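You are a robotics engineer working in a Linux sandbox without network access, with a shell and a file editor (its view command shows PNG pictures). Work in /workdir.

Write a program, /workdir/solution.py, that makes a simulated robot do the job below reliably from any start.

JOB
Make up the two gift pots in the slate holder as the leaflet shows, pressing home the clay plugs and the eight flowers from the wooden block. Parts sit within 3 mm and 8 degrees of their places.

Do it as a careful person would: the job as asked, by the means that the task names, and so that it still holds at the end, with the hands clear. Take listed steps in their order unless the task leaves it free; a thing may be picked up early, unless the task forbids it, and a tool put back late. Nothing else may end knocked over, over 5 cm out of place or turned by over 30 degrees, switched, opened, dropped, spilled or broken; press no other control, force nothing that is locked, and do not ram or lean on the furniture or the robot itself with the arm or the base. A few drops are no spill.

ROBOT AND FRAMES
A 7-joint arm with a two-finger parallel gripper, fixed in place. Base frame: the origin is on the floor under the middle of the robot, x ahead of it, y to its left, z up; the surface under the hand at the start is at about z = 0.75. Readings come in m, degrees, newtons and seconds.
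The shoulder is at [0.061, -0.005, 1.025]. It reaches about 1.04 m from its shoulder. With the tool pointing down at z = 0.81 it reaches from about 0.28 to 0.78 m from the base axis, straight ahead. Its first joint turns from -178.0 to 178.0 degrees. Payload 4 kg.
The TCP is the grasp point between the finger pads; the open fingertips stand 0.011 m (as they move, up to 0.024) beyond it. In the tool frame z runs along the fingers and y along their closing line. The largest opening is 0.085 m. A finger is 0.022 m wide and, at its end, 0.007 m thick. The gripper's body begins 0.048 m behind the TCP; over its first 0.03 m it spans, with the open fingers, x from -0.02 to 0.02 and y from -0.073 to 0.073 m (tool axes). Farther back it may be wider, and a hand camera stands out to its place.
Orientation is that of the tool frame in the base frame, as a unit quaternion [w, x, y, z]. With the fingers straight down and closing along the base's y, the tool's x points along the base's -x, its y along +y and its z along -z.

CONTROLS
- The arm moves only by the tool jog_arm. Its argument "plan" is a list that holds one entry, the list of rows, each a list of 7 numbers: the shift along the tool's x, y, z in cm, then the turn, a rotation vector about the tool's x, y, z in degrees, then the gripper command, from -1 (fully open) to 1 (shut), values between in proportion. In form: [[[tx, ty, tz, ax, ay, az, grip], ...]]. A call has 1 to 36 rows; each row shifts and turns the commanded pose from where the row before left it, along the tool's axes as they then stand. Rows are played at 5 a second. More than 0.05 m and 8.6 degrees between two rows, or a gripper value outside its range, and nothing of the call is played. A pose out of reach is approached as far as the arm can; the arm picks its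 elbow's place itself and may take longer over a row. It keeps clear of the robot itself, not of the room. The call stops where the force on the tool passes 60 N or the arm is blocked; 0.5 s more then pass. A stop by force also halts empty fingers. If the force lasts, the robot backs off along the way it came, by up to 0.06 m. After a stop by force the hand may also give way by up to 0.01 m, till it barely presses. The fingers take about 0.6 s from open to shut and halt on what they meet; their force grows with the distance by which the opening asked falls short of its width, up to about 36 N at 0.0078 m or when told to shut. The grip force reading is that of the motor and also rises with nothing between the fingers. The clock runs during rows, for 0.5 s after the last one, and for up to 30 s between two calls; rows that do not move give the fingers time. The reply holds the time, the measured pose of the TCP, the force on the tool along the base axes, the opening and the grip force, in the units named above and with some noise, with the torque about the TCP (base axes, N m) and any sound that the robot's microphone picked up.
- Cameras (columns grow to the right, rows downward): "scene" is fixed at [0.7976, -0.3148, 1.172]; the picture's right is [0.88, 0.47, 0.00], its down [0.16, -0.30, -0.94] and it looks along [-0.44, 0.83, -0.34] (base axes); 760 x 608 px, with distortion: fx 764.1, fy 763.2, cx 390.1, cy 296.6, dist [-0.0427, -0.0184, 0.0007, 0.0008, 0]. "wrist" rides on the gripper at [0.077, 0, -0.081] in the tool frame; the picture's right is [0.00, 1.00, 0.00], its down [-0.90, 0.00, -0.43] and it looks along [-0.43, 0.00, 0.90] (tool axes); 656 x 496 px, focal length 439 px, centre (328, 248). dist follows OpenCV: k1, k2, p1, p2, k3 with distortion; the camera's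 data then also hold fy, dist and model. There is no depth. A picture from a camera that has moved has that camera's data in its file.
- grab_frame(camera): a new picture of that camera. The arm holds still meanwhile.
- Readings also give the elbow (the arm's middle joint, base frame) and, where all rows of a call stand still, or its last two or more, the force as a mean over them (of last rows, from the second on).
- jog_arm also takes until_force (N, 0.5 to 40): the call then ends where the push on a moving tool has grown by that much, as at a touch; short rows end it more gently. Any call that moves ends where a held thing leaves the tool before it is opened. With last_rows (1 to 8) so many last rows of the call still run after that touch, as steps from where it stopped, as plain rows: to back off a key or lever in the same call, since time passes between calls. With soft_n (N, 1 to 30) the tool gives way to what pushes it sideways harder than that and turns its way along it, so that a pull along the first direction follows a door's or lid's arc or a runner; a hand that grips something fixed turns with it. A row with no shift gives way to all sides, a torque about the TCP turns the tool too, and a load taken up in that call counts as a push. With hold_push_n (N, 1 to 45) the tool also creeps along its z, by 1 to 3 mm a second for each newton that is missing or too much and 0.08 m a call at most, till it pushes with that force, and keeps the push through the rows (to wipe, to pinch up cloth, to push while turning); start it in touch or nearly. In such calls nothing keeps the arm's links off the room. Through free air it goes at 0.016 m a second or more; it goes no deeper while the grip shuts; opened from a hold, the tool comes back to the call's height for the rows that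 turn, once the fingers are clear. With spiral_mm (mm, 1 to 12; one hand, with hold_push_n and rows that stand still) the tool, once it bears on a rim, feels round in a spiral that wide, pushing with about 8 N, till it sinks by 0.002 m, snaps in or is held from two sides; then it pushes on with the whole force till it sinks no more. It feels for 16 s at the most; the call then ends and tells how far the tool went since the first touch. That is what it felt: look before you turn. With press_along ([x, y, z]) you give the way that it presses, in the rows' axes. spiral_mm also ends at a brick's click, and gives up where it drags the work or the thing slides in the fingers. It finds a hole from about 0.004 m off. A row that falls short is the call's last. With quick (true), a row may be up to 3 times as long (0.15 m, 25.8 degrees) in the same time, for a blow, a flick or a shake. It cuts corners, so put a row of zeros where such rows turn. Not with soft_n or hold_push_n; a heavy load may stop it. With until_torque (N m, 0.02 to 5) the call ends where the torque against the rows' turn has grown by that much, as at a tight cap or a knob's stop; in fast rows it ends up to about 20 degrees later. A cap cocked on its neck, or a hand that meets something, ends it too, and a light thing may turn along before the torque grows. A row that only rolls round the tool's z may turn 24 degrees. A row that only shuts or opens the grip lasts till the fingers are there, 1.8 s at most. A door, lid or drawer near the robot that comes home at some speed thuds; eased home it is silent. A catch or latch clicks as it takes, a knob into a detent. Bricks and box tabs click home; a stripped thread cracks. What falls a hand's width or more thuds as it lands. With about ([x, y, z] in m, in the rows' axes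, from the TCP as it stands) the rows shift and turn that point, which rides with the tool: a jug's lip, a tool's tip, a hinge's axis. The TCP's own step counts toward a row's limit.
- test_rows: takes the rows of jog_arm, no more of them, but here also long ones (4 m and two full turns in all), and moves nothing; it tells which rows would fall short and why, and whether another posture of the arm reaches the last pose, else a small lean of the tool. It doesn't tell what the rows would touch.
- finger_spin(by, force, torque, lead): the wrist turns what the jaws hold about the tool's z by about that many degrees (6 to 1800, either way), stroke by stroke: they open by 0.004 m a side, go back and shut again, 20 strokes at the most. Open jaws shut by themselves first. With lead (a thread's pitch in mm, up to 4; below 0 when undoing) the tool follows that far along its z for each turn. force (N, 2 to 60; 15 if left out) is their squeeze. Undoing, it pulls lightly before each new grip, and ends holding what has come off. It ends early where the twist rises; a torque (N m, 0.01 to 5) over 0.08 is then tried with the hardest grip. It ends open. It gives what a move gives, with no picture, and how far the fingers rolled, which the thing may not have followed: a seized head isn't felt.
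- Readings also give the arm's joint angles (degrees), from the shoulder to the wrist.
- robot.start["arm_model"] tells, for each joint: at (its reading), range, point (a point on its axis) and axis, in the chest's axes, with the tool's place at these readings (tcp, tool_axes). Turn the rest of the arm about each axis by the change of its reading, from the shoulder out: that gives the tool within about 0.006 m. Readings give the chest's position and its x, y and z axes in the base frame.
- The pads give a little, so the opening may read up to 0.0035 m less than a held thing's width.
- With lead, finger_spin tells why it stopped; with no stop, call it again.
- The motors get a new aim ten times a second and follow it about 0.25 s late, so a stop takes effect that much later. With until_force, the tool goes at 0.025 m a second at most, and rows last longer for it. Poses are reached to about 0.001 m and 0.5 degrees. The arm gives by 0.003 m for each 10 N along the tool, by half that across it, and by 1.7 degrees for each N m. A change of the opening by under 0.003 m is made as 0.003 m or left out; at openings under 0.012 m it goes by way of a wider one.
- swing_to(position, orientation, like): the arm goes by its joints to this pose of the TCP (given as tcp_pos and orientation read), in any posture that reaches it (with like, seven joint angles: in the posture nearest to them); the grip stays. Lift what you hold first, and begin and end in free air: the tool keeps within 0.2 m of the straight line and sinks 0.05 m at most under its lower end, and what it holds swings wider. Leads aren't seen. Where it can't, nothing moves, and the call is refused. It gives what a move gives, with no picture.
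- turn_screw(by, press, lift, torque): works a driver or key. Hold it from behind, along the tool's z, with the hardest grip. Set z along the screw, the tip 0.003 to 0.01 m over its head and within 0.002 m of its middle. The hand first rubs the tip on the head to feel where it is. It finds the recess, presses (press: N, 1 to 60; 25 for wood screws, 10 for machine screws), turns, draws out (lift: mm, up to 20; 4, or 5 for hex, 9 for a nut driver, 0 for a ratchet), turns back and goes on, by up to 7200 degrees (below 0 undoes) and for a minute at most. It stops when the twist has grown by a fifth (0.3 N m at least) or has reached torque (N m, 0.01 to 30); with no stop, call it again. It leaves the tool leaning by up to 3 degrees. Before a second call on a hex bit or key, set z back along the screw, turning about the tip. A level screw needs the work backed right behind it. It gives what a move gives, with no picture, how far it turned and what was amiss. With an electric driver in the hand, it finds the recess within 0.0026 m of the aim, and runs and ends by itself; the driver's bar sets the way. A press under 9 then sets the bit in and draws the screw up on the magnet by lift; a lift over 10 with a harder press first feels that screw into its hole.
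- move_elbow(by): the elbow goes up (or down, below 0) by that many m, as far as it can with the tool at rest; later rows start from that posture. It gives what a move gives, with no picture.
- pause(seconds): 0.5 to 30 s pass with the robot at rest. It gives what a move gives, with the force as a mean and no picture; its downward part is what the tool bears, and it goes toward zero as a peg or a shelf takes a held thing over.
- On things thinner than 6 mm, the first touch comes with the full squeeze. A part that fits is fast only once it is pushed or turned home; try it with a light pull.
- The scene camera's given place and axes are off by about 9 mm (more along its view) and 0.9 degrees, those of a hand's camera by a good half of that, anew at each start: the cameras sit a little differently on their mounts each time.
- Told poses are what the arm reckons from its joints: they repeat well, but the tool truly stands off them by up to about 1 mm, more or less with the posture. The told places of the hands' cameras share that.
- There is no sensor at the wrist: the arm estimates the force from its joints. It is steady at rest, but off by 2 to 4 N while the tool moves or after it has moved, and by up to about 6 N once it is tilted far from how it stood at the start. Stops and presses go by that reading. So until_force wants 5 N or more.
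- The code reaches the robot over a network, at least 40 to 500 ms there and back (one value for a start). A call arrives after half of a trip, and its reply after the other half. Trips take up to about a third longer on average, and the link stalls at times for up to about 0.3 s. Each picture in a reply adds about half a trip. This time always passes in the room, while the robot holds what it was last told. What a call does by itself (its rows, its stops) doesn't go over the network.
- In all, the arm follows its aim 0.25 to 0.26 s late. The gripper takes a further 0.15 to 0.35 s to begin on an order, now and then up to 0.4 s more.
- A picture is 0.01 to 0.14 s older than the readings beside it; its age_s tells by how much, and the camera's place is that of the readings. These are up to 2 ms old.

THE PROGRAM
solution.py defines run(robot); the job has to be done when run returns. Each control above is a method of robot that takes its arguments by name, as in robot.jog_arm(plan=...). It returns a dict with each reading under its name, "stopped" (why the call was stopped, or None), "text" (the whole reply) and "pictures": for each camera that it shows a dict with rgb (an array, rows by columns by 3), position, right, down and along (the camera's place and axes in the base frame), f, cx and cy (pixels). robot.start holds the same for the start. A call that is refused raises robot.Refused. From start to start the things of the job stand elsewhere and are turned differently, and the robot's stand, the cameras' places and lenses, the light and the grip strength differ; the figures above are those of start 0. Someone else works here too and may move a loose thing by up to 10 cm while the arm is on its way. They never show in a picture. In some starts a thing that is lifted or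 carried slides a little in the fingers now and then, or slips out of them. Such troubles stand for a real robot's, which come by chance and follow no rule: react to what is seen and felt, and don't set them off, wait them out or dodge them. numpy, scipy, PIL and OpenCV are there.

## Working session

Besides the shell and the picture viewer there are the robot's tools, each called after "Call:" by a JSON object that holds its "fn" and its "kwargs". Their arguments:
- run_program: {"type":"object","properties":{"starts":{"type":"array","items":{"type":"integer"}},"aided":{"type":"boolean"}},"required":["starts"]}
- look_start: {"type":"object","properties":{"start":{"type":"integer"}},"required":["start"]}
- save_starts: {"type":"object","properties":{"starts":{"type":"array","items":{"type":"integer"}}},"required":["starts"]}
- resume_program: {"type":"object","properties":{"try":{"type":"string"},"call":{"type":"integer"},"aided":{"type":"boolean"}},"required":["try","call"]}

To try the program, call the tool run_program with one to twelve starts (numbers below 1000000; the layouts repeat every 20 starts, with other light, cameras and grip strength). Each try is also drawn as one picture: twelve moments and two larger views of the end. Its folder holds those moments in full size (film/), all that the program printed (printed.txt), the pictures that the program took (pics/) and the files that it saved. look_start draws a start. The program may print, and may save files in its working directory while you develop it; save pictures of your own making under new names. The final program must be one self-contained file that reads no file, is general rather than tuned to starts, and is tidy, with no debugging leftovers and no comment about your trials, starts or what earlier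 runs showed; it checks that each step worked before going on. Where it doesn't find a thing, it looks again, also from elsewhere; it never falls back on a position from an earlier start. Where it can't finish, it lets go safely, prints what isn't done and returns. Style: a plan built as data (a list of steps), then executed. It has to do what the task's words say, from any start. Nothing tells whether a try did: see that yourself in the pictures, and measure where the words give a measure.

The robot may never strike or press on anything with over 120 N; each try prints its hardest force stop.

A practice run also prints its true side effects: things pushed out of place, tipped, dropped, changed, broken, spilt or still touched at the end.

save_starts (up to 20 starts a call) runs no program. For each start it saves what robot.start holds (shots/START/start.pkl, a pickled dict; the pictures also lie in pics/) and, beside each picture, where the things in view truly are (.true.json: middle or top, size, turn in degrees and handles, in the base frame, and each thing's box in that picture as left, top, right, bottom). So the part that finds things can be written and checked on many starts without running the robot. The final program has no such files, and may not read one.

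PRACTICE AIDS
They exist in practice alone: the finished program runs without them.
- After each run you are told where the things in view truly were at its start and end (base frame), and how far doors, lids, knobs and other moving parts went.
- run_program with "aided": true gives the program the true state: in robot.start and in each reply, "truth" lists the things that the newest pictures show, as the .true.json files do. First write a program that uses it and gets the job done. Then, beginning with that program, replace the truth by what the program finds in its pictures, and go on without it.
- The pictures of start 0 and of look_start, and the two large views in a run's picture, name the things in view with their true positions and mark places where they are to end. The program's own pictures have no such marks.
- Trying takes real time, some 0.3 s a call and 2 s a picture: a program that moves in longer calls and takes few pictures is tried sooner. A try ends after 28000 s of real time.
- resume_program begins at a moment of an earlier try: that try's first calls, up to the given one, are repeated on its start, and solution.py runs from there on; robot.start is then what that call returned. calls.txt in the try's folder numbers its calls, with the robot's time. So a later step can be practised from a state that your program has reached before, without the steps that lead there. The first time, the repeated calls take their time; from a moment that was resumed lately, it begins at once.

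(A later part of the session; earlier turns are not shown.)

```bash
cd /workdir && cat src/a_geometry.py src/b_vision.py
```

```text
"""Make up the two gift pots: pots into the holder, plugs into the pots, flowers into the plugs.

Everything is found with the wrist camera, by fitting the edges of simple models to its pictures.
A pose is a 4 x 4 matrix in the base frame; a part's frame has its origin under its foot, z up its axis.
"""
import copy
from contextlib import suppress
from dataclasses import dataclass

import cv2
import numpy as np
from scipy.spatial.distance import cdist
from scipy.spatial.transform import Rotation


class Setback(Exception):
    """A step did not go as it should; it may be tried again."""


# ---------------------------------------------------------------- geometry

UP = np.array([0.0, 0.0, 1.0])
inverse = np.linalg.inv
norm = np.linalg.norm


def pose(position=(0, 0, 0), rotation=np.eye(3)):
    T = np.eye(4)
    T[:3, :3], T[:3, 3] = rotation, position
    return T


def turn(axis, degrees):
    """Rotation about a vector, or about the axis 'x', 'y' or 'z'."""
    axis = np.eye(3)["xyz".index(axis)] if isinstance(axis, str) else unit(axis)
    return Rotation.from_rotvec(axis * degrees, degrees=True).as_matrix()


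def turned(T, pivot, rotation):
    return pose(pivot, rotation) @ pose(-pivot) @ T


def raised(T, height):
    return pose(height * UP) @ T


def at_height(T, z):
    return raised(T, z - T[2, 3])


def apply(T, points):
    return np.asarray(points) @ T[:3, :3].T + T[:3, 3]


def unit(v):
    return v / (norm(v, axis=-1, keepdims=True) + 1e-12)


def wrap(degrees, period=360):
    return (degrees + period / 2) % period - period / 2


def bearing(v):
    return np.degrees(np.arctan2(v[1], v[0]))


def angle(a, b):
    return np.degrees(np.arccos(np.clip(unit(a) @ unit(b), -1, 1)))


def yaw_of(T):
    return bearing(T[:3, 0])


def tilt_of(T):
    return angle(T[:3, 2], UP)


def alike(S, T, distance):
    """Whether two poses are within this distance and about 4 degrees of each other."""
    return norm(S[:3, 3] - T[:3, 3]) < distance and norm(S[:3, :3] - T[:3, :3]) < 0.1


def aligning(a, b):
    """The least rotation that brings direction a to direction b."""
    return turn(np.cross(a, b), angle(a, b))


def grid(*axes):
    return np.stack(np.meshgrid(*axes, indexing="ij"), axis=-1).reshape(-1, len(axes)).astype(float)


def span(half, step):
    n = int(round(half / step))
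    return np.arange(-n, n + 1) * step


def disc(radius, step):
    points = grid(span(radius, step), span(radius, step), [0])
    return points[norm(points, axis=1) <= 1.01 * radius]


# ---------------------------------------------------------------- shapes
# edges(eye) lists the edge points in sight from eye, each as a position and a tangent.

def circle(centre, radius, n):
    a = np.linspace(0, 2 * np.pi, n, endpoint=False)
    ring = np.c_[np.cos(a), np.sin(a), 0 * a]
    return np.c_[np.add(centre, radius * ring), np.cross(UP, ring)]


def line(a, b, n):
    a, b = np.array(a, float), np.array(b, float)
    return np.c_[a + np.outer((np.arange(n) + 0.5) / n, b - a), np.tile(unit(b - a), (n, 1))]


class Lathe:
    """A round body given by its profile (radius, height), with marks on its top."""

    def __init__(self, profile, rings, sides, marks=()):
        self.profile, self.rings, self.sides, self.marks = np.array(profile), rings, sides, list(marks)
        self.radius, self.height = self.profile.max(axis=0)
        self.body = np.vstack([circle([0, 0, z], r, 16)[:, :3] for r, z in self.profile])
        self.hulls = [self.body]
        solid = np.zeros((700, 400), np.uint8)
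        cv2.fillPoly(solid, [np.round(self.profile * 1e4 + [0, 50]).astype(np.int32)], 1)
        self.solid = cv2.erode(solid, np.ones((7, 7))) > 0

    def outline(self, eye):
        parts = [circle([0, 0, self.profile[i, 1]], self.profile[i, 0], n) for i, n in self.rings]
        for i, n in self.sides:
            (r0, z0), (r1, z1) = self.profile[i:i + 2]
            grazing = (r0 + (r1 - r0) / (z1 - z0) * (eye[2] - z0)) / (norm(eye[:2]) + 1e-9)
            for side in (1, -1) if abs(grazing) < 1 else ():
                a = np.arctan2(eye[1], eye[0]) + side * np.arccos(grazing)
                c, s = np.cos(a), np.sin(a)
                parts.append(line([r0 * c, r0 * s, z0], [r1 * c, r1 * s, z1], n))
        E = np.vstack(parts)
        rays = E[:, None, :3] + unit(eye - E[:, :3])[:, None] * np.arange(0.001, 0.07, 0.002)[:, None]
        r = np.clip(np.hypot(rays[..., 0], rays[..., 1]) * 1e4, 0, 399).astype(int)
        z = np.clip(rays[..., 2] * 1e4 + 50, 0, 699).astype(int)
        return E[~self.solid[z, r].any(axis=1)]

    def edges(self, eye):
        return np.vstack([self.outline(eye)] + (self.marks if eye[2] > self.height + 0.02 else []))

    def resting(self, tilt):
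        """Its pose when it rests at this tilt with its middle over the origin."""
        R = turn("y", tilt)
        return pose([-R[0, 2] * self.height / 2, 0, -(self.profile @ [-abs(R[2, 0]), R[2, 2]]).min()], R)


class Slab:
    """A box, with marks on or over its top."""

    def __init__(self, length, width, height, marks=()):
        self.size, self.height, self.marks = np.array([length, width, height]), height, list(marks)
        solid = grid(*[np.linspace(-0.5, 0.5, int(side / 0.006)) for side in (length, width)], (0.3, 0.65, 1))
        self.body = solid[(np.abs(solid[:, :2]) == 0.5).any(axis=1) | (solid[:, 2] == 1)] * self.size

    def edges(self, eye):
        x, y, h = self.size * [0.5, 0.5, 1]
        corners = np.array([[-x, -y, h], [x, -y, h], [x, y, h], [-x, y, h]])
        parts = list(self.marks)
        for a, b in zip(corners, np.roll(corners, -1, axis=0)):
            n = int(30 * norm(b - a) / (x + y))
            parts.append(line(a, b, n))
            if np.cross(b - a, UP) @ (eye - a) > 0:
                parts.append(line(a - h * UP, b - h * UP, n // 2))
        return np.vstack(parts)

    outline = edges


class Sprig:
    """A thin stem with a round head; head is the height of the head's middle."""

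    def __init__(self, height, head, radius):
        self.height, self.head, self.radius = height, head, radius
        ball = unit(grid(*[(-1, 0, 1)] * 3)) * [radius, radius, height - head]
        self.body = np.vstack([ball + head * UP, line([0, 0, 0], head * UP, 8)[:, :3]])
        self.hulls = [1.35 * ball + head * UP, grid((-0.0022, 0.0022), (-0.0022, 0.0022), (0, head))]


class Pads:
    """The finger pads of the open gripper, in the tool frame."""

    height = 0

    def edges(self, eye):
        x, w, tip, root = 0.011, 0.04255, 0.0114, -0.0262
        parts = []
        for s in (1, -1):
            parts += [line([x, s * (w + t), tip - 0.004], [x, s * (w + t), root + 0.001], 24) for t in (0.00133, 0.0064)]
            parts += [line([x, s * (w + 0.0023), root], [x, s * (w + 0.0054), root], 8),
                      line([x - 0.003, s * w, tip], [0.004 - x, s * w, tip], 16),
                      line([-x, s * w, tip - 0.005], [-x, s * w, root + 0.002], 24)]
        return np.vstack(parts)


class Mouths:
    """The rims of a plug's holes."""

    height = 0

    def edges(self, eye):
        return np.vstack([circle(hole, 0.0032, 24) for hole in HOLES.values()])


def middle(shape, T):
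    """The middle of a shape at pose T; of a flower, the middle of its head."""
    return apply(T, [0, 0, shape.head if isinstance(shape, Sprig) else shape.height / 2])


# ---------------------------------------------------------------- the parts

TABLE_TOP, BOARD_TOP = 0.75, 0.759
SOCKETS = {"left": np.array([-0.052, 0, 0.01]), "right": np.array([0.052, 0, 0.01])}  # their floors, in the holder
HOLES = {name: turn("z", a) @ [r, 0, 0.0567] for name, r, a in (
    ("front", 0.015, -90), ("back right", 0.015, 30), ("back left", 0.015, 150), ("middle", 0, 0))}  # in a plug
RACK = grid((-0.03, 0.03), (-0.075, -0.025, 0.025, 0.075), [0.005])  # where the stems end in the block
PLUG_SEAT = 0.0055  # from a pot's foot to the foot of its plug
PLANTED_DEPTH = 0.0145

PADS, MOUTHS = Pads(), Mouths()
BOARD = Slab(0.7, 0.34, 0.009)
POT = Lathe([(0, 0), (0.0182, 0), (0.0275, 0.0395), (0.031, 0.0395), (0.0317, 0.0537), (0.0291, 0.0537),
             (0.0255, 0.0395), (0.0165, 0.003), (0, 0.003)],
            rings=[(1, 30), (3, 40), (4, 48), (5, 48)], sides=[(1, 8), (3, 3)])
PLUG = Lathe([(0, 0), (0.015, 0), (0.0244, 0.033), (0.0244, 0.0567), (0, 0.0567)],
             rings=[(1, 24), (3, 60)], sides=[(1, 7), (2, 5)],
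             marks=[circle(hole, r, 12) for hole in HOLES.values() for r in (0.0032, 0.0019)])
POTTED = Lathe([(0, 0.034), (0.031, 0.034), (0.0317, 0.0482), (0.0291, 0.0482), (0.0255, 0.035), (0.0244, 0.035),
                (0.0244, 0.0567), (0, 0.0567)],
               rings=[(2, 48), (3, 48), (6, 60)], sides=[], marks=PLUG.marks)  # a plug with the rim of its pot


def holder_shape(filled=()):
    """The holder: an empty socket shows its edge, a filled one the rim of its pot."""
    return Slab(0.21, 0.084, 0.03, [circle(floor + POT.height * UP, POT.radius, 36) if side in filled else
                                    circle(floor + 0.0188 * UP, 0.024, 36) for side, floor in SOCKETS.items()])


@dataclass(eq=False)
class Part:
    name: str
    shape: object
    colour: tuple  # against the grey board, as logarithms: brightness, red to green, blue to green; leeway of brightness
    width: float = 0  # the opening of the jaws that hold it
    waist: float = 0  # the height at which it is held
    lies_at: float = 0  # the tilt of a pot or plug that lies on its side

    def matches(self, hue):
        leeway = [self.colour[3]] + 2 * [0.22 + 0.25 * np.hypot(*self.colour[1:3])]
        return norm((hue - self.colour[:3]) / leeway, axis=-1) < 1


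HOLDER = Part("slate holder", holder_shape(), (-0.55, -0.08, 0.08, 0.5))
BLOCK = Part("flower block", Slab(0.104, 0.2, 0.025, [circle(p + 0.02 * UP, 0.0022, 10) for p in RACK]),
             (-0.33, 0.27, -0.4, 0.9))
WHITE_POT = Part("white pot", POT, (-0.1, -0.01, -0.04, 1.3), 0.063, 0.0466, 72)
BLUE_POT = Part("blue pot", POT, (-1.3, -0.69, 0.61, 1.6), 0.063, 0.0466, 72)
GREEN_PLUG = Part("green plug", PLUG, (-0.87, -0.39, -0.63, 1.2), 0.049, 0.05, 74)
BROWN_PLUG = Part("brown plug", PLUG, (-0.8, 0.32, -0.38, 0.9), 0.049, 0.05, 74)
BUNNY_TAIL = Part("bunny tail", Sprig(0.073, 0.0615, 0.007), (-0.68, 0.57, -0.06, 1.2), 0.0133, 0.0615)
STATICE = Part("statice sprig", Sprig(0.068, 0.06, 0.008), (-0.63, 0.35, 0.69, 1.2), 0.0152, 0.06)
STRAW_FLOWER = Part("straw flower", Sprig(0.101, 0.09, 0.011), (-0.29, 0.2, -1.03, 1.2), 0.0203, 0.09)
COTTON_BOLL = Part("cotton boll", Sprig(0.102, 0.091, 0.011), (0.3, 0.0, -0.06, 0.7), 0.0203, 0.091)
STEM_COLOUR, STEM_WIDTH = (-0.8, -0.12, -0.5), 0.003
FLOWERS = {BUNNY_TAIL: 3, STATICE: 3, STRAW_FLOWER: 1, COTTON_BOLL: 1}  # how many of each there are


# ---------------------------------------------------------------- pictures

TOLD_MOUNT = pose([0.077, 0, -0.081], turn("y", -25.59) @ turn("z", 90))  # the wrist camera in the tool frame
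STANDING = (0.004, 0.004, 0.002, 0.003, 0.003, 0.1)  # how far a fit may move a pose: x, y, z, and turns about them
LOOSE = (0.004, 0.004, 0.003, 0.08, 0.08, 0.2)


def sample(image, uv):
    flat = np.asarray(uv, np.float32).reshape(-1, 2)
    padded = np.zeros((len(flat) // 1024 * 1024 + 1024, 2), np.float32)
    padded[:len(flat)] = np.clip(flat, -9, 9999)
    values = cv2.remap(image, padded.reshape(-1, 1024, 2), None, cv2.INTER_LINEAR)
    return values.reshape(len(padded), -1)[:len(flat)].reshape(np.shape(uv)[:-1] + image.shape[2:])


def blurred(image, sigma):
    return cv2.GaussianBlur(np.float32(image), (0, 0), sigma)


class View:
    """A picture of the wrist camera, taken with the TCP at this place and the camera on this mount."""

    def __init__(self, picture, tcp, mount):
        axes = np.column_stack([picture[k] for k in ("right", "down", "along")])
        self.tool = pose(tcp, axes @ TOLD_MOUNT[:3, :3].T)
        self.camera = self.tool @ mount
        self.f, self.centre = picture["f"], np.array([picture["cx"], picture["cy"]]) - 0.5
        self.rgb = np.float32(picture["rgb"])
        self.smooth = blurred(self.rgb, 1.0)
        self.tone = blurred(np.sqrt(self.rgb), 0.7)
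        self.clear = np.pad(np.ones(np.array(self.rgb.shape[:2]) - 8, np.uint8), 4)
        self.grains = {}

    def without(self, hulls):
        """The same view, taking no notice of the pixels that each set of points encloses."""
        view = copy.copy(self)
        view.clear, view.grains = self.clear.copy(), {}
        for points in hulls:
            if apply(inverse(self.camera), points)[:, 2].min() > 0.005:
                cv2.fillConvexPoly(view.clear, cv2.convexHull(self.project(points).astype(np.int32)), 0)
        return view

    def project(self, points):
        q = (points - self.camera[:3, 3]) @ self.camera[:3, :3]
        return q[..., :2] / np.maximum(q[..., 2:], 1e-3) * self.f + self.centre

    def ray(self, uv):
        return self.camera[:3, :3] @ unit(np.r_[uv - self.centre, self.f])

    def shows(self, uv):
        return sample(self.clear, uv) > 0

    def eye(self, T):
        return apply(inverse(T), self.camera[:3, 3])

    def trace(self, edges, T):
        """Edge points of a shape at pose T: their places, their pixels and their normals in the picture."""
        P = apply(T, edges[:, :3])
        uv = self.project(P)
        t = unit(self.project(P + 1e-4 * edges[:, 3:] @ T[:3, :3].T) - uv)
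        return P, uv, np.c_[t[:, 1], -t[:, 0]]

    def grain(self, blur):
        """For each pixel the direction of its edge (as a doubled angle), and whether the pixel counts."""
        if blur not in self.grains:
            gx, gy = (cv2.Sobel(self.tone, -1, *d, scale=1 / 8) for d in ((1, 0), (0, 1)))
            xx, yy, xy = (gx * gx).sum(axis=2), (gy * gy).sum(axis=2), (gx * gy).sum(axis=2)
            field = blurred(np.dstack([xx - yy, 2 * xy]) / (xx + yy + 0.03)[..., None], blur)
            self.grains[blur] = np.dstack([field * self.clear[..., None], self.clear])
        return self.grains[blur]

    def roughness(self):
        light = blurred(self.tone.sum(axis=2), 1.2)
        slope = np.hypot(cv2.Sobel(light, -1, 1, 0), cv2.Sobel(light, -1, 0, 1)) / (light + 1)
        return blurred(np.minimum(slope, 0.1), 4)

    def nearest_edges(self, uv, normals, reach):
        """How many pixels along each normal the next edge lies, and whether there is one."""
        s = np.arange(-reach - 1, reach + 1.01, 0.5)
        cuts = uv[:, None] + s[:, None] * normals[:, None]
        along = normals[:, None, ::-1] * [-1, 1]
        tones = sum(sample(self.tone, cuts + k * along) for k in (-1.5, 0, 1.5)) / 3
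        g = norm(tones[:, 2:] - tones[:, :-2], axis=2)
        a, b, c, s = g[:, :-2], g[:, 1:-1], g[:, 2:], s[2:-2]
        merit = np.where((b >= a) & (b >= c) & (b > 0.12), np.minimum(b, 1) * np.exp(-(s / reach) ** 2), 0)
        best = np.arange(len(uv)), merit.argmax(axis=1)
        offset = s[best[1]] + 0.25 * (a - c)[best] / np.minimum((a - 2 * b + c)[best], -1e-6)
        return offset, (merit[best] > 0) & self.shows(uv)


def scores(shape, T, shifts, views, blur, coarse=False, least=0.6):
    """How well the pictures' edges follow the shape's (1 at best), for each shift of pose T.

    The score falls off if less than the share least of the shape is in sight.
    """
    total, count, whole = 0, 0, 0
    for view in views:
        P, uv, n = view.trace(shape.outline(view.eye(T))[::2] if coarse else shape.edges(view.eye(T)), T)
        weight = 1 / np.exp(-cdist(uv, uv, "sqeuclidean") / 16).sum(axis=1)
        axes = view.camera[:3, :3]
        q = np.float32((P - view.camera[:3, 3]) @ axes) + np.float32(shifts @ axes)[:, None]
        seen = sample(view.grain(blur), q[..., :2] * (view.f / q[..., 2:]) + np.float32(view.centre))
        total += seen[..., 0] @ (weight * (n[:, 0] ** 2 - n[:, 1] ** 2)) + seen[..., 1] @ (weight * 2 * n[:, 0] * n[:, 1])
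        count += seen[..., 2] @ weight
        whole = max(whole, weight.sum())
    return total / np.maximum(count, least * whole)


def best_near(shape, T, shifts, spins, views, blur, axis=UP, coarse=False):
    """The best scoring pose among the shifts of T and its spins about the shape's middle."""
    tries = [turned(T, middle(shape, T), turn(axis, spin)) for spin in spins]
    s = np.array([scores(shape, S, shifts, views, blur, coarse) for S in tries])
    i, j = np.unravel_index(s.argmax(), s.shape)
    return pose(shifts[j]) @ tries[i], s.max()


def fit(shape, T, views, slack, reaches=(5, 4, 3, 2, 2), least=0.6):
    """Draw the shape's edges onto those of the pictures. Gives the pose and its score."""
    slack, moved = np.array(slack), np.zeros(6)
    for reach in reaches:
        J, r = [], []
        for view in views:
            P, uv, n = view.trace(shape.edges(view.eye(T)), T)
            offset, found = view.nearest_edges(uv, n, reach)
            slope = np.stack([((view.project(P + 1e-4 * e) - uv) * n).sum(axis=1) * 1e4 for e in np.eye(3)], axis=1)
            J.append(np.c_[slope, np.cross(P - T[:3, 3], slope)][found] * slack)
            r.append(offset[found])
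        J, r, step = np.vstack(J), np.concatenate(r), np.zeros(6)
        for _ in range(8):
            w = 1 / (1 + ((r - J @ step) / max(0.5, reach / 4)) ** 2)
            step = np.linalg.solve(J.T * w @ J + 4 * np.eye(6), J.T @ (w * r) - 4 * moved)
        moved += step
        shift, spin = np.split(step * slack, 2)
        T = pose(T[:3, 3] + shift, Rotation.from_rotvec(spin).as_matrix() @ T[:3, :3])
    return T, scores(shape, T, np.zeros((1, 3)), views, 0.5, least=least)[0]


def true_mount(picture):
    """Where the camera really sits on the hand, from how it sees the open fingers; and the fit's score."""
    view, T = View(picture, (0, 0, 0), TOLD_MOUNT), np.eye(4)
    view.camera = TOLD_MOUNT
    for half, step, blur in ((0.02, 0.001, 3), (0.001, 0.00025, 1)):
        T, _ = best_near(PADS, T, grid(*[span(half, step)] * 3), [0], [view], blur)
    T, score = fit(PADS, T, [view], [0.01] * 6, (5, 4, 3, 2, 2, 1.5))
    return inverse(T) @ TOLD_MOUNT, score


def lettering(view, holder):
    """How brightly a line of text stands out on the side of the holder that faces its -y."""
    face = apply(holder, grid(span(0.018, 0.001), [-0.042], np.arange(1, 30) / 1000)).reshape(-1, 29, 3)
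    light = np.log(sample(view.rgb, view.project(face)).mean(axis=2) + 4)
    return np.median(light[:, 10:20].max(axis=1) - np.maximum(light[:, :10].min(axis=1), light[:, 20:].min(axis=1)))


def stem_tip(view, head, tip):
    """The pixel where a stem ends that is expected to run from head to tip, or None if no stem shows.

    The stem is a thin line that is greener than what lies on both sides of it.
    """
    log = np.log(blurred(view.rgb, 0.8) + 4)
    green = log @ np.float32([-0.1, 0.8, -1])
    head, tip = view.project(np.array([head, tip]))
    along = unit(tip - head)
    across, steps = along[::-1] * [-1, 1], np.arange(25, 320)
    offsets = grid(span(8, 2), span(0.72, 0.008))
    tracks = head + steps[:, None] * along + (offsets[:, :1] + offsets[:, 1:] * steps)[..., None] * across
    ridge = np.mean([sample(green, tracks + k * across) for k in (-1, 0, 1)], axis=0)
    ridge -= np.maximum(*[sample(green, tracks + k * across) for k in (-8, 8)])
    level = 0.15
    for _ in range(2):
        sums = np.cumsum(np.clip(ridge, 0, 4 * level) - level, axis=1)
        gain = sums - np.minimum.accumulate(sums[:, :50], axis=1)[:, np.minimum(np.arange(len(steps)), 49)]
        track, end = np.unravel_index(gain.argmax(), gain.shape)
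        level = max(0.05, np.median(ridge[track, max(0, end - 15):end + 1]) / 2)
    debug("tip", tip, tracks[track, end] - tip, "gain", gain.max(), "level", level)  #DBG
    return tracks[track, end] if gain.max() > 16 * level else None
```

```bash
cd /workdir && cat src/c_arm.py src/d_bench.py
```

```text
# ---------------------------------------------------------------- the arm

SHOULDER = np.array([0.06, 0.0, 1.025])
UPPER_ARM, FOREARM, HAND_LENGTH = 0.4208, 0.3143, 0.3095
OPEN = 0.085
HAND_BOXES = [grid(*sides) for sides in (
    [(-0.02, 0.02), (-0.073, 0.073), (-0.1, -0.048)], [(-0.058, 0.04), (-0.04, 0.04), (-0.3, -0.08)],
    [(0.04, 0.1), (-0.025, 0.025), (-0.13, -0.077)], [(0.03, 0.082), (-0.048, 0.048), (-0.17, -0.133)])]


def fingertip(width):
    """How far the fingers reach beyond the TCP at this opening."""
    return np.sqrt(0.057 ** 2 - (width / 2 - 0.0062) ** 2) - 0.0325


def finger_boxes(width):
    w, tip = width / 2, fingertip(width)
    links = [(0.0115, (w, w + 0.008), (tip - 0.039, tip)), (0.009, (w, w + 0.015), (tip - 0.04, tip - 0.017)),
             (0.016, (w + 0.002, w + 0.022), (-0.055, tip - 0.038)), (0.014, (w, w + 0.036), (-0.06, tip - 0.046))]
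    return [grid((-x, x), np.multiply(y, side), z) for x, y, z in links for side in (1, -1)]


def hand_down(heading, tilt=0):
    """Fingers down, the camera looking toward heading; with a tilt it looks more steeply down."""
    return turn("z", heading) @ np.diag([-1.0, 1.0, -1.0]) @ turn("y", tilt)


def holding(point, rotation, width, depth):
    """The tool pose that has this point between the pads, that deep behind the fingertips."""
    return pose(point - rotation[:, 2] * (fingertip(width) - depth), rotation)


def backed(T, distance):
    return T @ pose([0, 0, -distance])


def azimuth(T):
    return bearing(T[:3, 3] - SHOULDER)


def roll_of(T):
    """About the angle of the last joint at this tool pose."""
    return wrap(bearing(T[:3, 1]) + 90 - azimuth(T))


def within_reach(T):
    wrist = apply(T, [0, 0, -HAND_LENGTH]) - SHOULDER
    d = norm(wrist)
    if not (0.28 < d < 0.722 and norm(wrist[:2]) > 0.15 and norm(T[:2, 3]) > 0.2 and abs(roll_of(T)) < 145):
        return False
    bend = np.degrees(np.arccos((d ** 2 + FOREARM ** 2 - UPPER_ARM ** 2) / (2 * d * FOREARM)))
    return angle(turn(np.cross(UP, wrist), bend) @ wrist, T[:3, 2]) < 110


def drawn_in(T):
    """Pose T, brought level toward the robot as far as it takes to be within reach."""
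    inward = unit((SHOULDER - T[:3, 3]) * [1, 1, 0])
    return next(filter(within_reach, (pose(d * inward) @ T for d in np.arange(0, 0.15, 0.01))), T)


def way(start, goal, step):
    """Poses along the straight line to the goal, turning in the sense that the last joint allows."""
    shift = goal[:3, 3] - start[:3, 3]
    swing = roll_of(goal) - roll_of(start) + wrap(azimuth(goal) - azimuth(start))
    lean = Rotation.from_matrix((turn("z", swing) @ start[:3, :3]).T @ goal[:3, :3]).as_rotvec(degrees=True)
    n = int(np.ceil(max(1, norm(shift) / step - 1e-6, (abs(swing) + norm(lean)) / 8)))
    return [pose(start[:3, 3] + s * shift, turn("z", s * swing) @ start[:3, :3] @ turn(lean, s * norm(lean)))
            for s in np.arange(1, n + 1) / n]


def clearance(T, width, obstacles):
    """The least distance between the hand at pose T and the obstacle points; below 0 if they reach into it."""
    q = apply(inverse(T), obstacles[norm(obstacles[:, :2] - T[:2, 3], axis=1) < 0.25])
    boxes = finger_boxes(width) + HAND_BOXES
    gaps = [apply(T, np.vstack(boxes[2:]))[:, 2].min() - BOARD_TOP]
    for box in boxes:
        out = np.maximum(box.min(axis=0) - q, q - box.max(axis=0))
        gaps.append((norm(np.maximum(out, 0), axis=1) + np.minimum(out.max(axis=1), 0)).min(initial=1))
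    return min(gaps)


class Arm:
    """Moves the tool between poses, works the fingers and takes pictures."""

    def __init__(self, robot):
        self.robot, self.grip, self.mount, self.snaps = robot, -1.0, TOLD_MOUNT, 0
        self.read(robot.start)

    def read(self, reply):
        w, x, y, z = reply["orientation"]
        self.at = pose(reply["tcp_pos"], Rotation.from_quat([x, y, z, w]).as_matrix())
        self.reply, self.width = reply, reply["gripper_width"]
        self.push = reply.get("mean force", reply["wrist_force"])[2]
        self.snaps += "snap" in reply["text"] or "click" in reply["text"]
        debug_reply(self)  #DBG

    def row(self, start, goal):
        S = inverse(start) @ goal
        return np.r_[S[:3, 3] * 100, Rotation.from_matrix(S[:3, :3]).as_rotvec(degrees=True), self.grip].tolist()

    def move(self, *goals, step=0.035, **options):
        """Go through the goals. False if the arm was stopped or fell short on the way."""
        path = [self.at] + [T for a, b in zip((self.at,) + goals, goals) for T in way(a, b, step)]
        path += [] if options else path[-1:] * 2
        for i in range(0, len(path) - 1, 36):
            leg = path[i:i + 37]
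            self.read(self.robot.jog_arm(plan=[list(map(self.row, leg, leg[1:]))], **options))
            if self.reply["stopped"] or not alike(self.at, leg[-1], 0.012):
                return False
        return True

    def met_something(self):
        """Whether the last move was stopped, other than by the arm's keeping clear of the robot."""
        return bool(self.reply["stopped"]) and "robot's body" not in self.reply["stopped"]

    def is_twisted(self):
        """Whether the wrist has turned over, which leaves its last joint too little room."""
        *_, twist, bend, _ = self.reply["joint angles"]
        return abs(twist) > 90 and bend < 0

    def swing_to(self, goal):
        """Go by the joints to the goal, arriving with the elbow up and the wrist untwisted."""
        x, y, z, w = Rotation.from_matrix(goal[:3, :3]).as_quat().tolist()
        like = [float(azimuth(goal)), 15, 0, 60, 0, 90, float(roll_of(goal))]
        with suppress(self.robot.Refused):
            self.read(self.robot.swing_to(position=goal[:3, 3].tolist(), orientation=[w, x, y, z], like=like))

    def feel_toward(self, goal, force, step=0.004):
        """Go gently toward the goal, stopping at a touch. Gives the distance that is left."""
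        self.move(goal, step=step, until_force=force)
        return norm(self.at[:3, 3] - goal[:3, 3])

    def centre_on(self, goal):
        """The arm comes to rest a little off its aim: correct that along the line on which the fingers close."""
        for _ in range(4):
            off = apply(inverse(self.at), goal[:3, 3])[1]
            debug("centre", off * 1000)  #DBG
            if abs(off) < 0.0006:
                break
            self.move(self.at @ pose([0, off, 0]))

    def open_to(self, *widths):
        rows = [[0] * 6 + [float(np.clip(1 - 2 * width / OPEN, -1, 1))] for width in widths]
        self.grip = rows[-1][6]
        self.read(self.robot.jog_arm(plan=[rows + rows[-1:] * 2]))

    def squeeze(self, width, fully):
        """Close in short steps: a flower's head breaks if the fingers come fast or press with their whole force."""
        self.open_to(*(width + 0.0042 - 0.0032 * np.arange(4)), *[0] * fully)

    def picture(self):
        reply = self.robot.grab_frame(camera="wrist")
        debug_picture(self, reply)  #DBG
        return reply["pictures"]["wrist"]

    def look(self):
        view = View(self.picture(), self.at[:3, 3], self.mount)
        return view.without([apply(view.tool, box) for box in finger_boxes(self.width)])

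    def calibrate(self):
        """Find the camera's true mount, turning the hand till the fingers stand out well."""
        picture = self.robot.start["pictures"]["wrist"]
        for _ in range(5):
            self.mount, score = true_mount(picture)
            debug("mount", score, self.mount[:3, 3] - TOLD_MOUNT[:3, 3])  #DBG
            if score > 0.6:
                return
            self.move(turned(self.at, self.at[:3, 3], turn("z", -np.sign(roll_of(self.at)) * 40)))
            picture = self.picture()
        raise Setback("the camera does not show the fingers")

    def raise_elbow(self):
        if abs(self.reply["joint angles"][2]) > 40:
            with suppress(self.robot.Refused):
                self.read(self.robot.move_elbow(by=0.2))


# ---------------------------------------------------------------- what lies where

SURE = 0.55  # the score from which a fit is believed


class Bench:
    """What is known of the things on the table, and how to find them in pictures."""

    def __init__(self):
        self.board, self.grey = None, None
        self.poses = {}  # the holder, the block, pots, plugs, and flowers that have fallen
        self.seated = {}  # pot or plug: side of the holder
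        self.rack = {}  # hole of the block: flower
        self.planted = {}  # (plug, hole): flower

    def shape_of(self, part):
        if part is HOLDER:
            return holder_shape(self.seated.values())
        return POTTED if part.shape is PLUG and part in self.seated else part.shape

    def seat(self, part, side):
        """Where the foot of a pot or plug belongs."""
        return apply(self.poses[HOLDER], SOCKETS[side] + (PLUG_SEAT * UP if part.shape is PLUG else 0))

    def skew(self, plug):
        """By how many degrees a seated plug misses having a hole to the front."""
        return wrap(yaw_of(self.poses[plug]) - yaw_of(self.poses[HOLDER]), 120)

    def in_rack(self, hole):
        block = self.poses[BLOCK]
        return at_height(block, BOARD_TOP if block[2, 3] > BOARD_TOP - BOARD.height / 2 else TABLE_TOP) @ pose(RACK[hole])

    def in_plug(self, plug, hole):
        return pose(apply(self.poses[plug], HOLES[hole]) - PLANTED_DEPTH * UP)

    def standing_flowers(self, without=None):
        return ([(flower, self.in_rack(hole)) for hole, flower in self.rack.items() if hole != without] +
                [(flower, self.in_plug(*place)) for place, flower in self.planted.items() if place != without])

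    def has_lost(self, flower):
        return [kind for kind, _ in self.standing_flowers()].count(flower) < FLOWERS[flower]

    def past_flowers(self, view):
        return view.without([apply(T, hull) for flower, T in self.standing_flowers() for hull in flower.shape.hulls])

    def bodies(self, without=None):
        """Points on each thing."""
        things = [(part, T) for part, T in self.poses.items() if part is not without]
        return [apply(T, part.shape.body) for part, T in things + self.standing_flowers(without)]

    def obstacles(self, without=None):
        """The things, and a funnel round the board beyond which the leaflet and other things stand.

        What the part that is left out lies on is not among them.
        """
        x, y, _ = BOARD.size / 2
        behind = [(s, y + 0.02 + h / 2, h) for s, h in grid(span(0.46, 0.02), np.arange(0, 0.28, 0.02))]
        beside = [(side * (x + 0.08 + h / 2), s, h) for side, s, h in grid((1, -1), span(y, 0.02), np.arange(0, 0.15, 0.02))]
        points = np.vstack(self.bodies(without) + [apply(self.board, behind + beside)])
        return points[points[:, 2] > (self.floor_under(without) + 0.004 if without in self.poses else 0)]

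    def floor_under(self, part):
        return apply(self.poses[part], part.shape.body)[:, 2].min()

    def highest_between(self, a, b):
        points = np.vstack(self.bodies() + [[[*a[:2], BOARD_TOP + PLUG.height]]])
        near = cdist(points[:, :2], np.linspace(a[:2], b[:2], 20)).min(axis=1) < 0.14
        return points[near, 2].max()

    def spots(self, part):
        """A grid over the board and the table round it, each point at the height at which the part would rest there."""
        points = apply(self.board, grid(span(0.49, 0.005), span(0.24, 0.005), [0]))
        bases = [] if isinstance(part.shape, Slab) else [base for base in (HOLDER, BLOCK) if base in self.poses]
        for slab, T in [(BOARD, self.board)] + [(base.shape, self.poses[base]) for base in bases]:
            over = (np.abs(apply(inverse(T), points)) < slab.size / 2 + 0.003)[:, :2].all(axis=1)
            points[over, 2] = T[2, 3] + slab.height
        if HOLDER in bases and isinstance(part.shape, Lathe):
            points = np.vstack([points] + [self.seat(part, side) for side in SOCKETS])
        return points

    def hue(self, rgb):
        """Colours in the terms of a part's colour."""
        log = np.log((rgb + 4) / (self.grey + 4))
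        return np.stack([log.mean(axis=-1), log[..., 0] - log[..., 1], log[..., 2] - log[..., 1]], axis=-1)

    def hue_at(self, points, view):
        return self.hue(sample(view.smooth, view.project(points)))

    def coloured(self, points, part, views):
        """For each point the share of the views in which it has the part's colour."""
        shown = np.array([view.shows(view.project(points)) for view in views])
        match = np.array([part.matches(self.hue_at(points, view)) for view in views])
        return (shown & match).sum(axis=0) / np.maximum(shown.sum(axis=0), 1)

    def has_colour(self, part, T, views):
        """The share of the part at pose T that has its colour."""
        if part in FLOWERS:
            return self.coloured(middle(part.shape, T) + disc(0.004, 0.002), part, views).mean()
        return self.coloured(apply(T, part.shape.height * 0.8 * UP) + disc(0.012, 0.006), part, views).mean()

    def stem_strays(self, flower, T, view):
        """Whether the stem of a held flower, thought to be at pose T, shows to one side of that."""
        leans, stem = span(25, 1), line(0.003 * UP, (flower.waist - 0.022) * UP, 20)[:, :3]
        points = np.array([apply(turned(T, middle(flower.shape, T), turn(view.tool[:3, 0], lean)), stem) for lean in leans])
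        mismatch = norm((self.hue_at(points, view) - STEM_COLOUR) / [1, 0.15, 0.4], axis=-1)
        likeness = np.exp(-mismatch ** 2).mean(axis=1)
        debug("strays", likeness[abs(leans) >= 3].max() - likeness[abs(leans) <= 1].max(), leans[likeness.argmax()], likeness.max())  #DBG
        return likeness[abs(leans) >= 3].max() > likeness[abs(leans) <= 1].max() + 0.1

    def leaning(self, place, view):
        """The pose of a flower that stands loose in its hole, from where its head shows."""
        flower, T = self.planted[place], self.in_plug(*place)
        view = view.without([apply(S, kind.shape.hulls[0]) for kind, S in self.standing_flowers(place) if kind is flower])
        head, radius = middle(flower.shape, T), flower.shape.radius
        heads, points = head + disc(0.008, 0.0005), head + disc(0.008 + radius, 0.001)
        colour = np.median(self.hue_at(head + disc(0.004, 0.001), view), axis=0)
        likeness = np.exp(-norm((self.hue_at(points, view) - colour) / [0.7, 0.3, 0.4], axis=1) ** 2)
        fits = (cdist(heads, points) < radius) @ ((likeness - 0.3) * view.shows(view.project(points)))
        debug("leaning", (heads[fits.argmax()] - head) * 1000)  #DBG
        return turned(T, T[:3, 3], aligning(UP, heads[fits.argmax()] - T[:3, 3]))

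    def find_board(self, views):
        """The board is the plain rectangle. Its y axis is set to point away from the robot."""
        axis, kernel = span(0.7, 0.005), span(0.45, 0.005)
        centre = np.mean([view.camera[:3, 3] for view in views], axis=0) * [1, 1, 0]
        points = centre + grid(axis, axis, [BOARD_TOP])
        rough = np.min([np.where(v.shows(v.project(points)), sample(v.roughness(), v.project(points)), 1) for v in views], axis=0)
        plain = np.float32(rough < np.sort(rough)[int(BOARD.size[:2].prod() / 2 / 0.005 ** 2)]).reshape(len(axis), -1)
        guesses = []
        for yaw in range(0, 180, 3):
            beyond = (np.abs(grid(kernel, kernel, [0]) @ turn("z", yaw)) - BOARD.size / 2)[:, :2].max(axis=1)
            weights = np.float32(beyond < -0.005) - 2 * (np.abs(beyond - 0.01) < 0.015)
            share = cv2.filter2D(plain, -1, weights.reshape(len(kernel), -1))
            guesses.append((at_height(pose(points[share.argmax()], turn("z", yaw)), TABLE_TOP), share.max()))
        guesses = [best_near(BOARD, T, disc(0.06, 0.004), span(2, 1), views, 2)[0] for T, _ in best(guesses, 4)]
        (T, score), = best([fit(BOARD, T, views, STANDING) for T in guesses], 1)
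        debug("board", T[:3, 3], yaw_of(T), score)  #DBG
        if score < 0.3:
            return False
        away = T[:3, 1] @ (T[:3, 3] - SHOULDER) > 0
        self.board = pose([*T[:2, 3], TABLE_TOP], turn("z", yaw_of(T) + (0 if away else 180)))
        top = apply(self.board, grid(span(0.33, 0.01), span(0.15, 0.01), [BOARD.height]))
        self.grey = np.median(np.vstack([sample(v.rgb, v.project(top))[v.shows(v.project(top))] for v in views]), axis=0)
        return True

    def refit_board(self, view):
        self.board = at_height(fit(BOARD, self.board, [view], STANDING, (8, 6, 4, 3, 2))[0], TABLE_TOP)

    def board_edges(self):
        """Points along the foot of the board's edges, each with the direction that leads away from the board."""
        half, edges = BOARD.size / 2, []
        for i, side in ((0, 1), (0, -1), (1, 1), (1, -1)):
            out, along = side * self.board[:3, i], self.board[:3, 1 - i]
            edges += [(self.board[:3, 3] + half[i] * out + s * along, out) for s in span(half[1 - i] - 0.04, 0.03)]
        return edges

    def find(self, part, views):
        """Search the whole bench for a part, standing or lying."""
        shape, spots, views = self.shape_of(part), self.spots(part), [self.past_flowers(view) for view in views]
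        rests = [(np.eye(4), range(0, 180, 5) if isinstance(shape, Slab) else [0])]
        rests += [(shape.resting(part.lies_at), range(0, 360, 12))] if part.lies_at else []
        fits = []
        for rest, spins in rests:
            likely = spots[self.coloured(spots + middle(shape, rest), part, views) > 0.5]
            tiles, guesses = np.floor(likely[:, :2] / 0.1), []
            for tile in np.unique(tiles, axis=0):
                here = likely[(tiles == tile).all(axis=1)]
                centre = here.mean(axis=0)
                guesses.append(best_near(shape, pose(centre) @ rest, here - centre, spins, views, 2.5, coarse=True))
            fits += [self.closer(part, T, views, 0.006) for T, _ in best(guesses, 8)]
            if any(score > 0.7 for _, score in fits):
                break
        debug("find", part.name, [score for _, score in best(fits, 3)])  #DBG
        return bool(fits) and self.believe(part, *best(fits, 1)[0])

    def flower_signs(self, flower, view):
        """For each pixel how much it is like the middle of this flower's head and like a stem, and whether it counts."""
        hue, colour = np.float32(self.hue(view.smooth)), np.array(flower.colour[:3])
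        pixels = view.f / (view.camera[2, 3] - BOARD_TOP - 0.01)  # to the metre
        radius, reach = flower.shape.radius * pixels, 1.6 * (flower.shape.height - flower.waist) * pixels
        weights = colour * ([1, 1, 1] if flower is COTTON_BOLL else [0.2, 1, 1])
        tint = blurred(hue @ weights / (colour @ weights), 0.2 * radius)
        ring = [np.roll(tint, np.round(point[:2]).astype(int), axis=(0, 1)) for point in circle([0, 0, 0], reach, 12)]
        contrast = np.maximum(blurred(tint, 0.35 * radius) - np.sort(ring, axis=0)[-4], 0)
        head = np.tanh(contrast / 0.35) * blurred(flower.matches(hue), 0.4 * radius)
        kernel = cv2.getStructuringElement(cv2.MORPH_ELLIPSE, (int(0.008 * pixels) | 1,) * 2)
        ridge = cv2.morphologyEx(hue @ np.float32([-0.3, -1, -1]), cv2.MORPH_TOPHAT, kernel)
        stem = blurred(np.minimum(ridge / 0.3, 1), 0.0008 * pixels)
        head *= 0.5 + 0.5 * np.minimum(1.5 * cv2.dilate(stem, kernel, iterations=5), 1)
        return np.dstack([head, stem, np.ones_like(stem)]) * view.clear[..., None]

    def find_flower(self, flower, views, least):
        """Search for a fallen flower, which may lie or lean in any way: heads that two views agree on, then their stems."""
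        signs = [self.flower_signs(flower, self.past_flowers(view)) for view in views]
        length, chance = flower.waist, np.random.default_rng(0)
        along = np.r_[np.linspace(flower.shape.height - length + 0.004, length - 0.002, 14), length + 0.002]

        def seen(points, sign):
            total = sum(sample(image, view.project(points)) for image, view in zip(signs, views))
            return total[..., sign] / np.maximum(total[..., 2], 2)

        def best_of(heads, axes):
            stem = seen(heads[:, None] - axes[:, None] * along[:, None], 1)
            merit = seen(heads, 0) * (0.85 * stem[:, :-2].mean(axis=1) + 0.15 * (stem[:, -2] - stem[:, -1]))
            return heads[merit.argmax()], axes[merit.argmax()], merit.max()

        space = grid(span(0.49, 0.005), span(0.24, 0.005), np.arange(0.005, 0.17, 0.005))
        space = apply(self.board, space[(np.abs(space) < BOARD.size / 2)[:, :2].all(axis=1) | (space[:, 2] < 0.025)])
        space = space[np.argsort(-seen(space, 0))[:20000]]
        fits = []
        while len(space) and len(fits) < 30:
            head, axes = space[0], unit(chance.normal(size=(8000, 3)))
            space, axes = space[norm(space - head, axis=1) > 0.012], axes[axes[:, 2] * length < head[2] - TABLE_TOP + 0.005]
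            head, axis, score = best_of(head + 0 * axes, axes)
            for spread in np.geomspace(0.003, 0.0003, 12):
                at_head, at_tip = chance.normal(0, spread, (2, 500, 3))
                head, axis, score = best_of(head + at_head, unit(axis * length + at_head - at_tip))
            fits.append((pose(head - axis * length, aligning(UP, axis)), score))
        (T, score), = best(fits, 1)
        debug_fit(self, flower, T, score, views[0])  #DBG
        if score > least:
            self.poses[flower] = T
        return score > least

    def closer(self, part, T, views, reach):
        """The best pose of a part within reach of T, and its score."""
        shape, upright = self.shape_of(part), tilt_of(T) < 20
        if reach:
            spins = [0] if upright and isinstance(shape, Lathe) else span(9, 3)
            T, _ = best_near(shape, T, disc(reach, reach / 6), spins, views, 2, coarse=True)
        T, score = fit(shape, T, views, STANDING if upright else LOOSE, least=0.6 if reach else 0.3)
        if reach and upright and part.shape is PLUG:
            T, _ = best_near(shape, T, disc(0, 1), span(60, 5), views, 1)
            T, score = fit(shape, T, views, STANDING)
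        return T, score * (part is HOLDER or part is BLOCK or part in self.seated or self.has_colour(part, T, views) > 0.5)

    def believe(self, part, T, score):
        """Note a part's pose if its score allows. What sits in the holder moves with it."""
        if score < SURE:
            return False
        if part in (HOLDER, BLOCK) and part in self.poses:
            if abs(wrap(yaw_of(T) - yaw_of(self.poses[part]))) > 90:
                T = T @ pose(rotation=turn("z", 180))
            for other in self.seated if part is HOLDER else ():
                self.poses[other] = T @ inverse(self.poses[HOLDER]) @ self.poses[other]
        self.poses[part] = T
        return True

    def confirm(self, part, view, reach=0.012):
        """Is the part still about where it was? If so its pose is brought up to date."""
        view = self.past_flowers(view)
        T, score = self.closer(part, self.poses[part], [view], 0)
        moved, better = self.closer(part, self.poses[part], [view], reach)
        debug("  direct", score, "searched", better)  #DBG
        if better > score + 0.04:
            T, score = moved, better
        debug_fit(self, part, T, score, view)  #DBG
        return self.believe(part, T, score)

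    def is_unmoved(self, part, view):
        T, score = self.closer(part, self.poses[part], [self.past_flowers(view)], 0)
        debug("unmoved", part.name, score, (T - self.poses[part])[:3, 3] * 1000)  #DBG
        return score > 0.66 and alike(T, self.poses[part], 0.003)

    def turn_to_holes(self, plug, view):
        """See how a plug that is full of flowers is turned, by the holes that show past their heads."""
        view = view.without([apply(T, flower.shape.hulls[0]) for flower, T in self.standing_flowers()])
        self.poses[plug], _ = best_near(MOUTHS, self.poses[plug], disc(0, 1), span(30, 0.5), [view], 1)

    def read_rack(self, view):
        """Note which flower stands in which hole of the block."""
        self.rack = {}
        for hole in range(len(RACK)):
            (flower, share), = best([(f, self.has_colour(f, self.in_rack(hole), [view])) for f in FLOWERS], 1)
            if share > 0.6:
                self.rack[hole] = flower
        debug("rack", [f.name[:3] for f in self.rack.values()])  #DBG


def best(scored, n):
    return sorted(scored, key=lambda pair: -pair[1])[:n]
```

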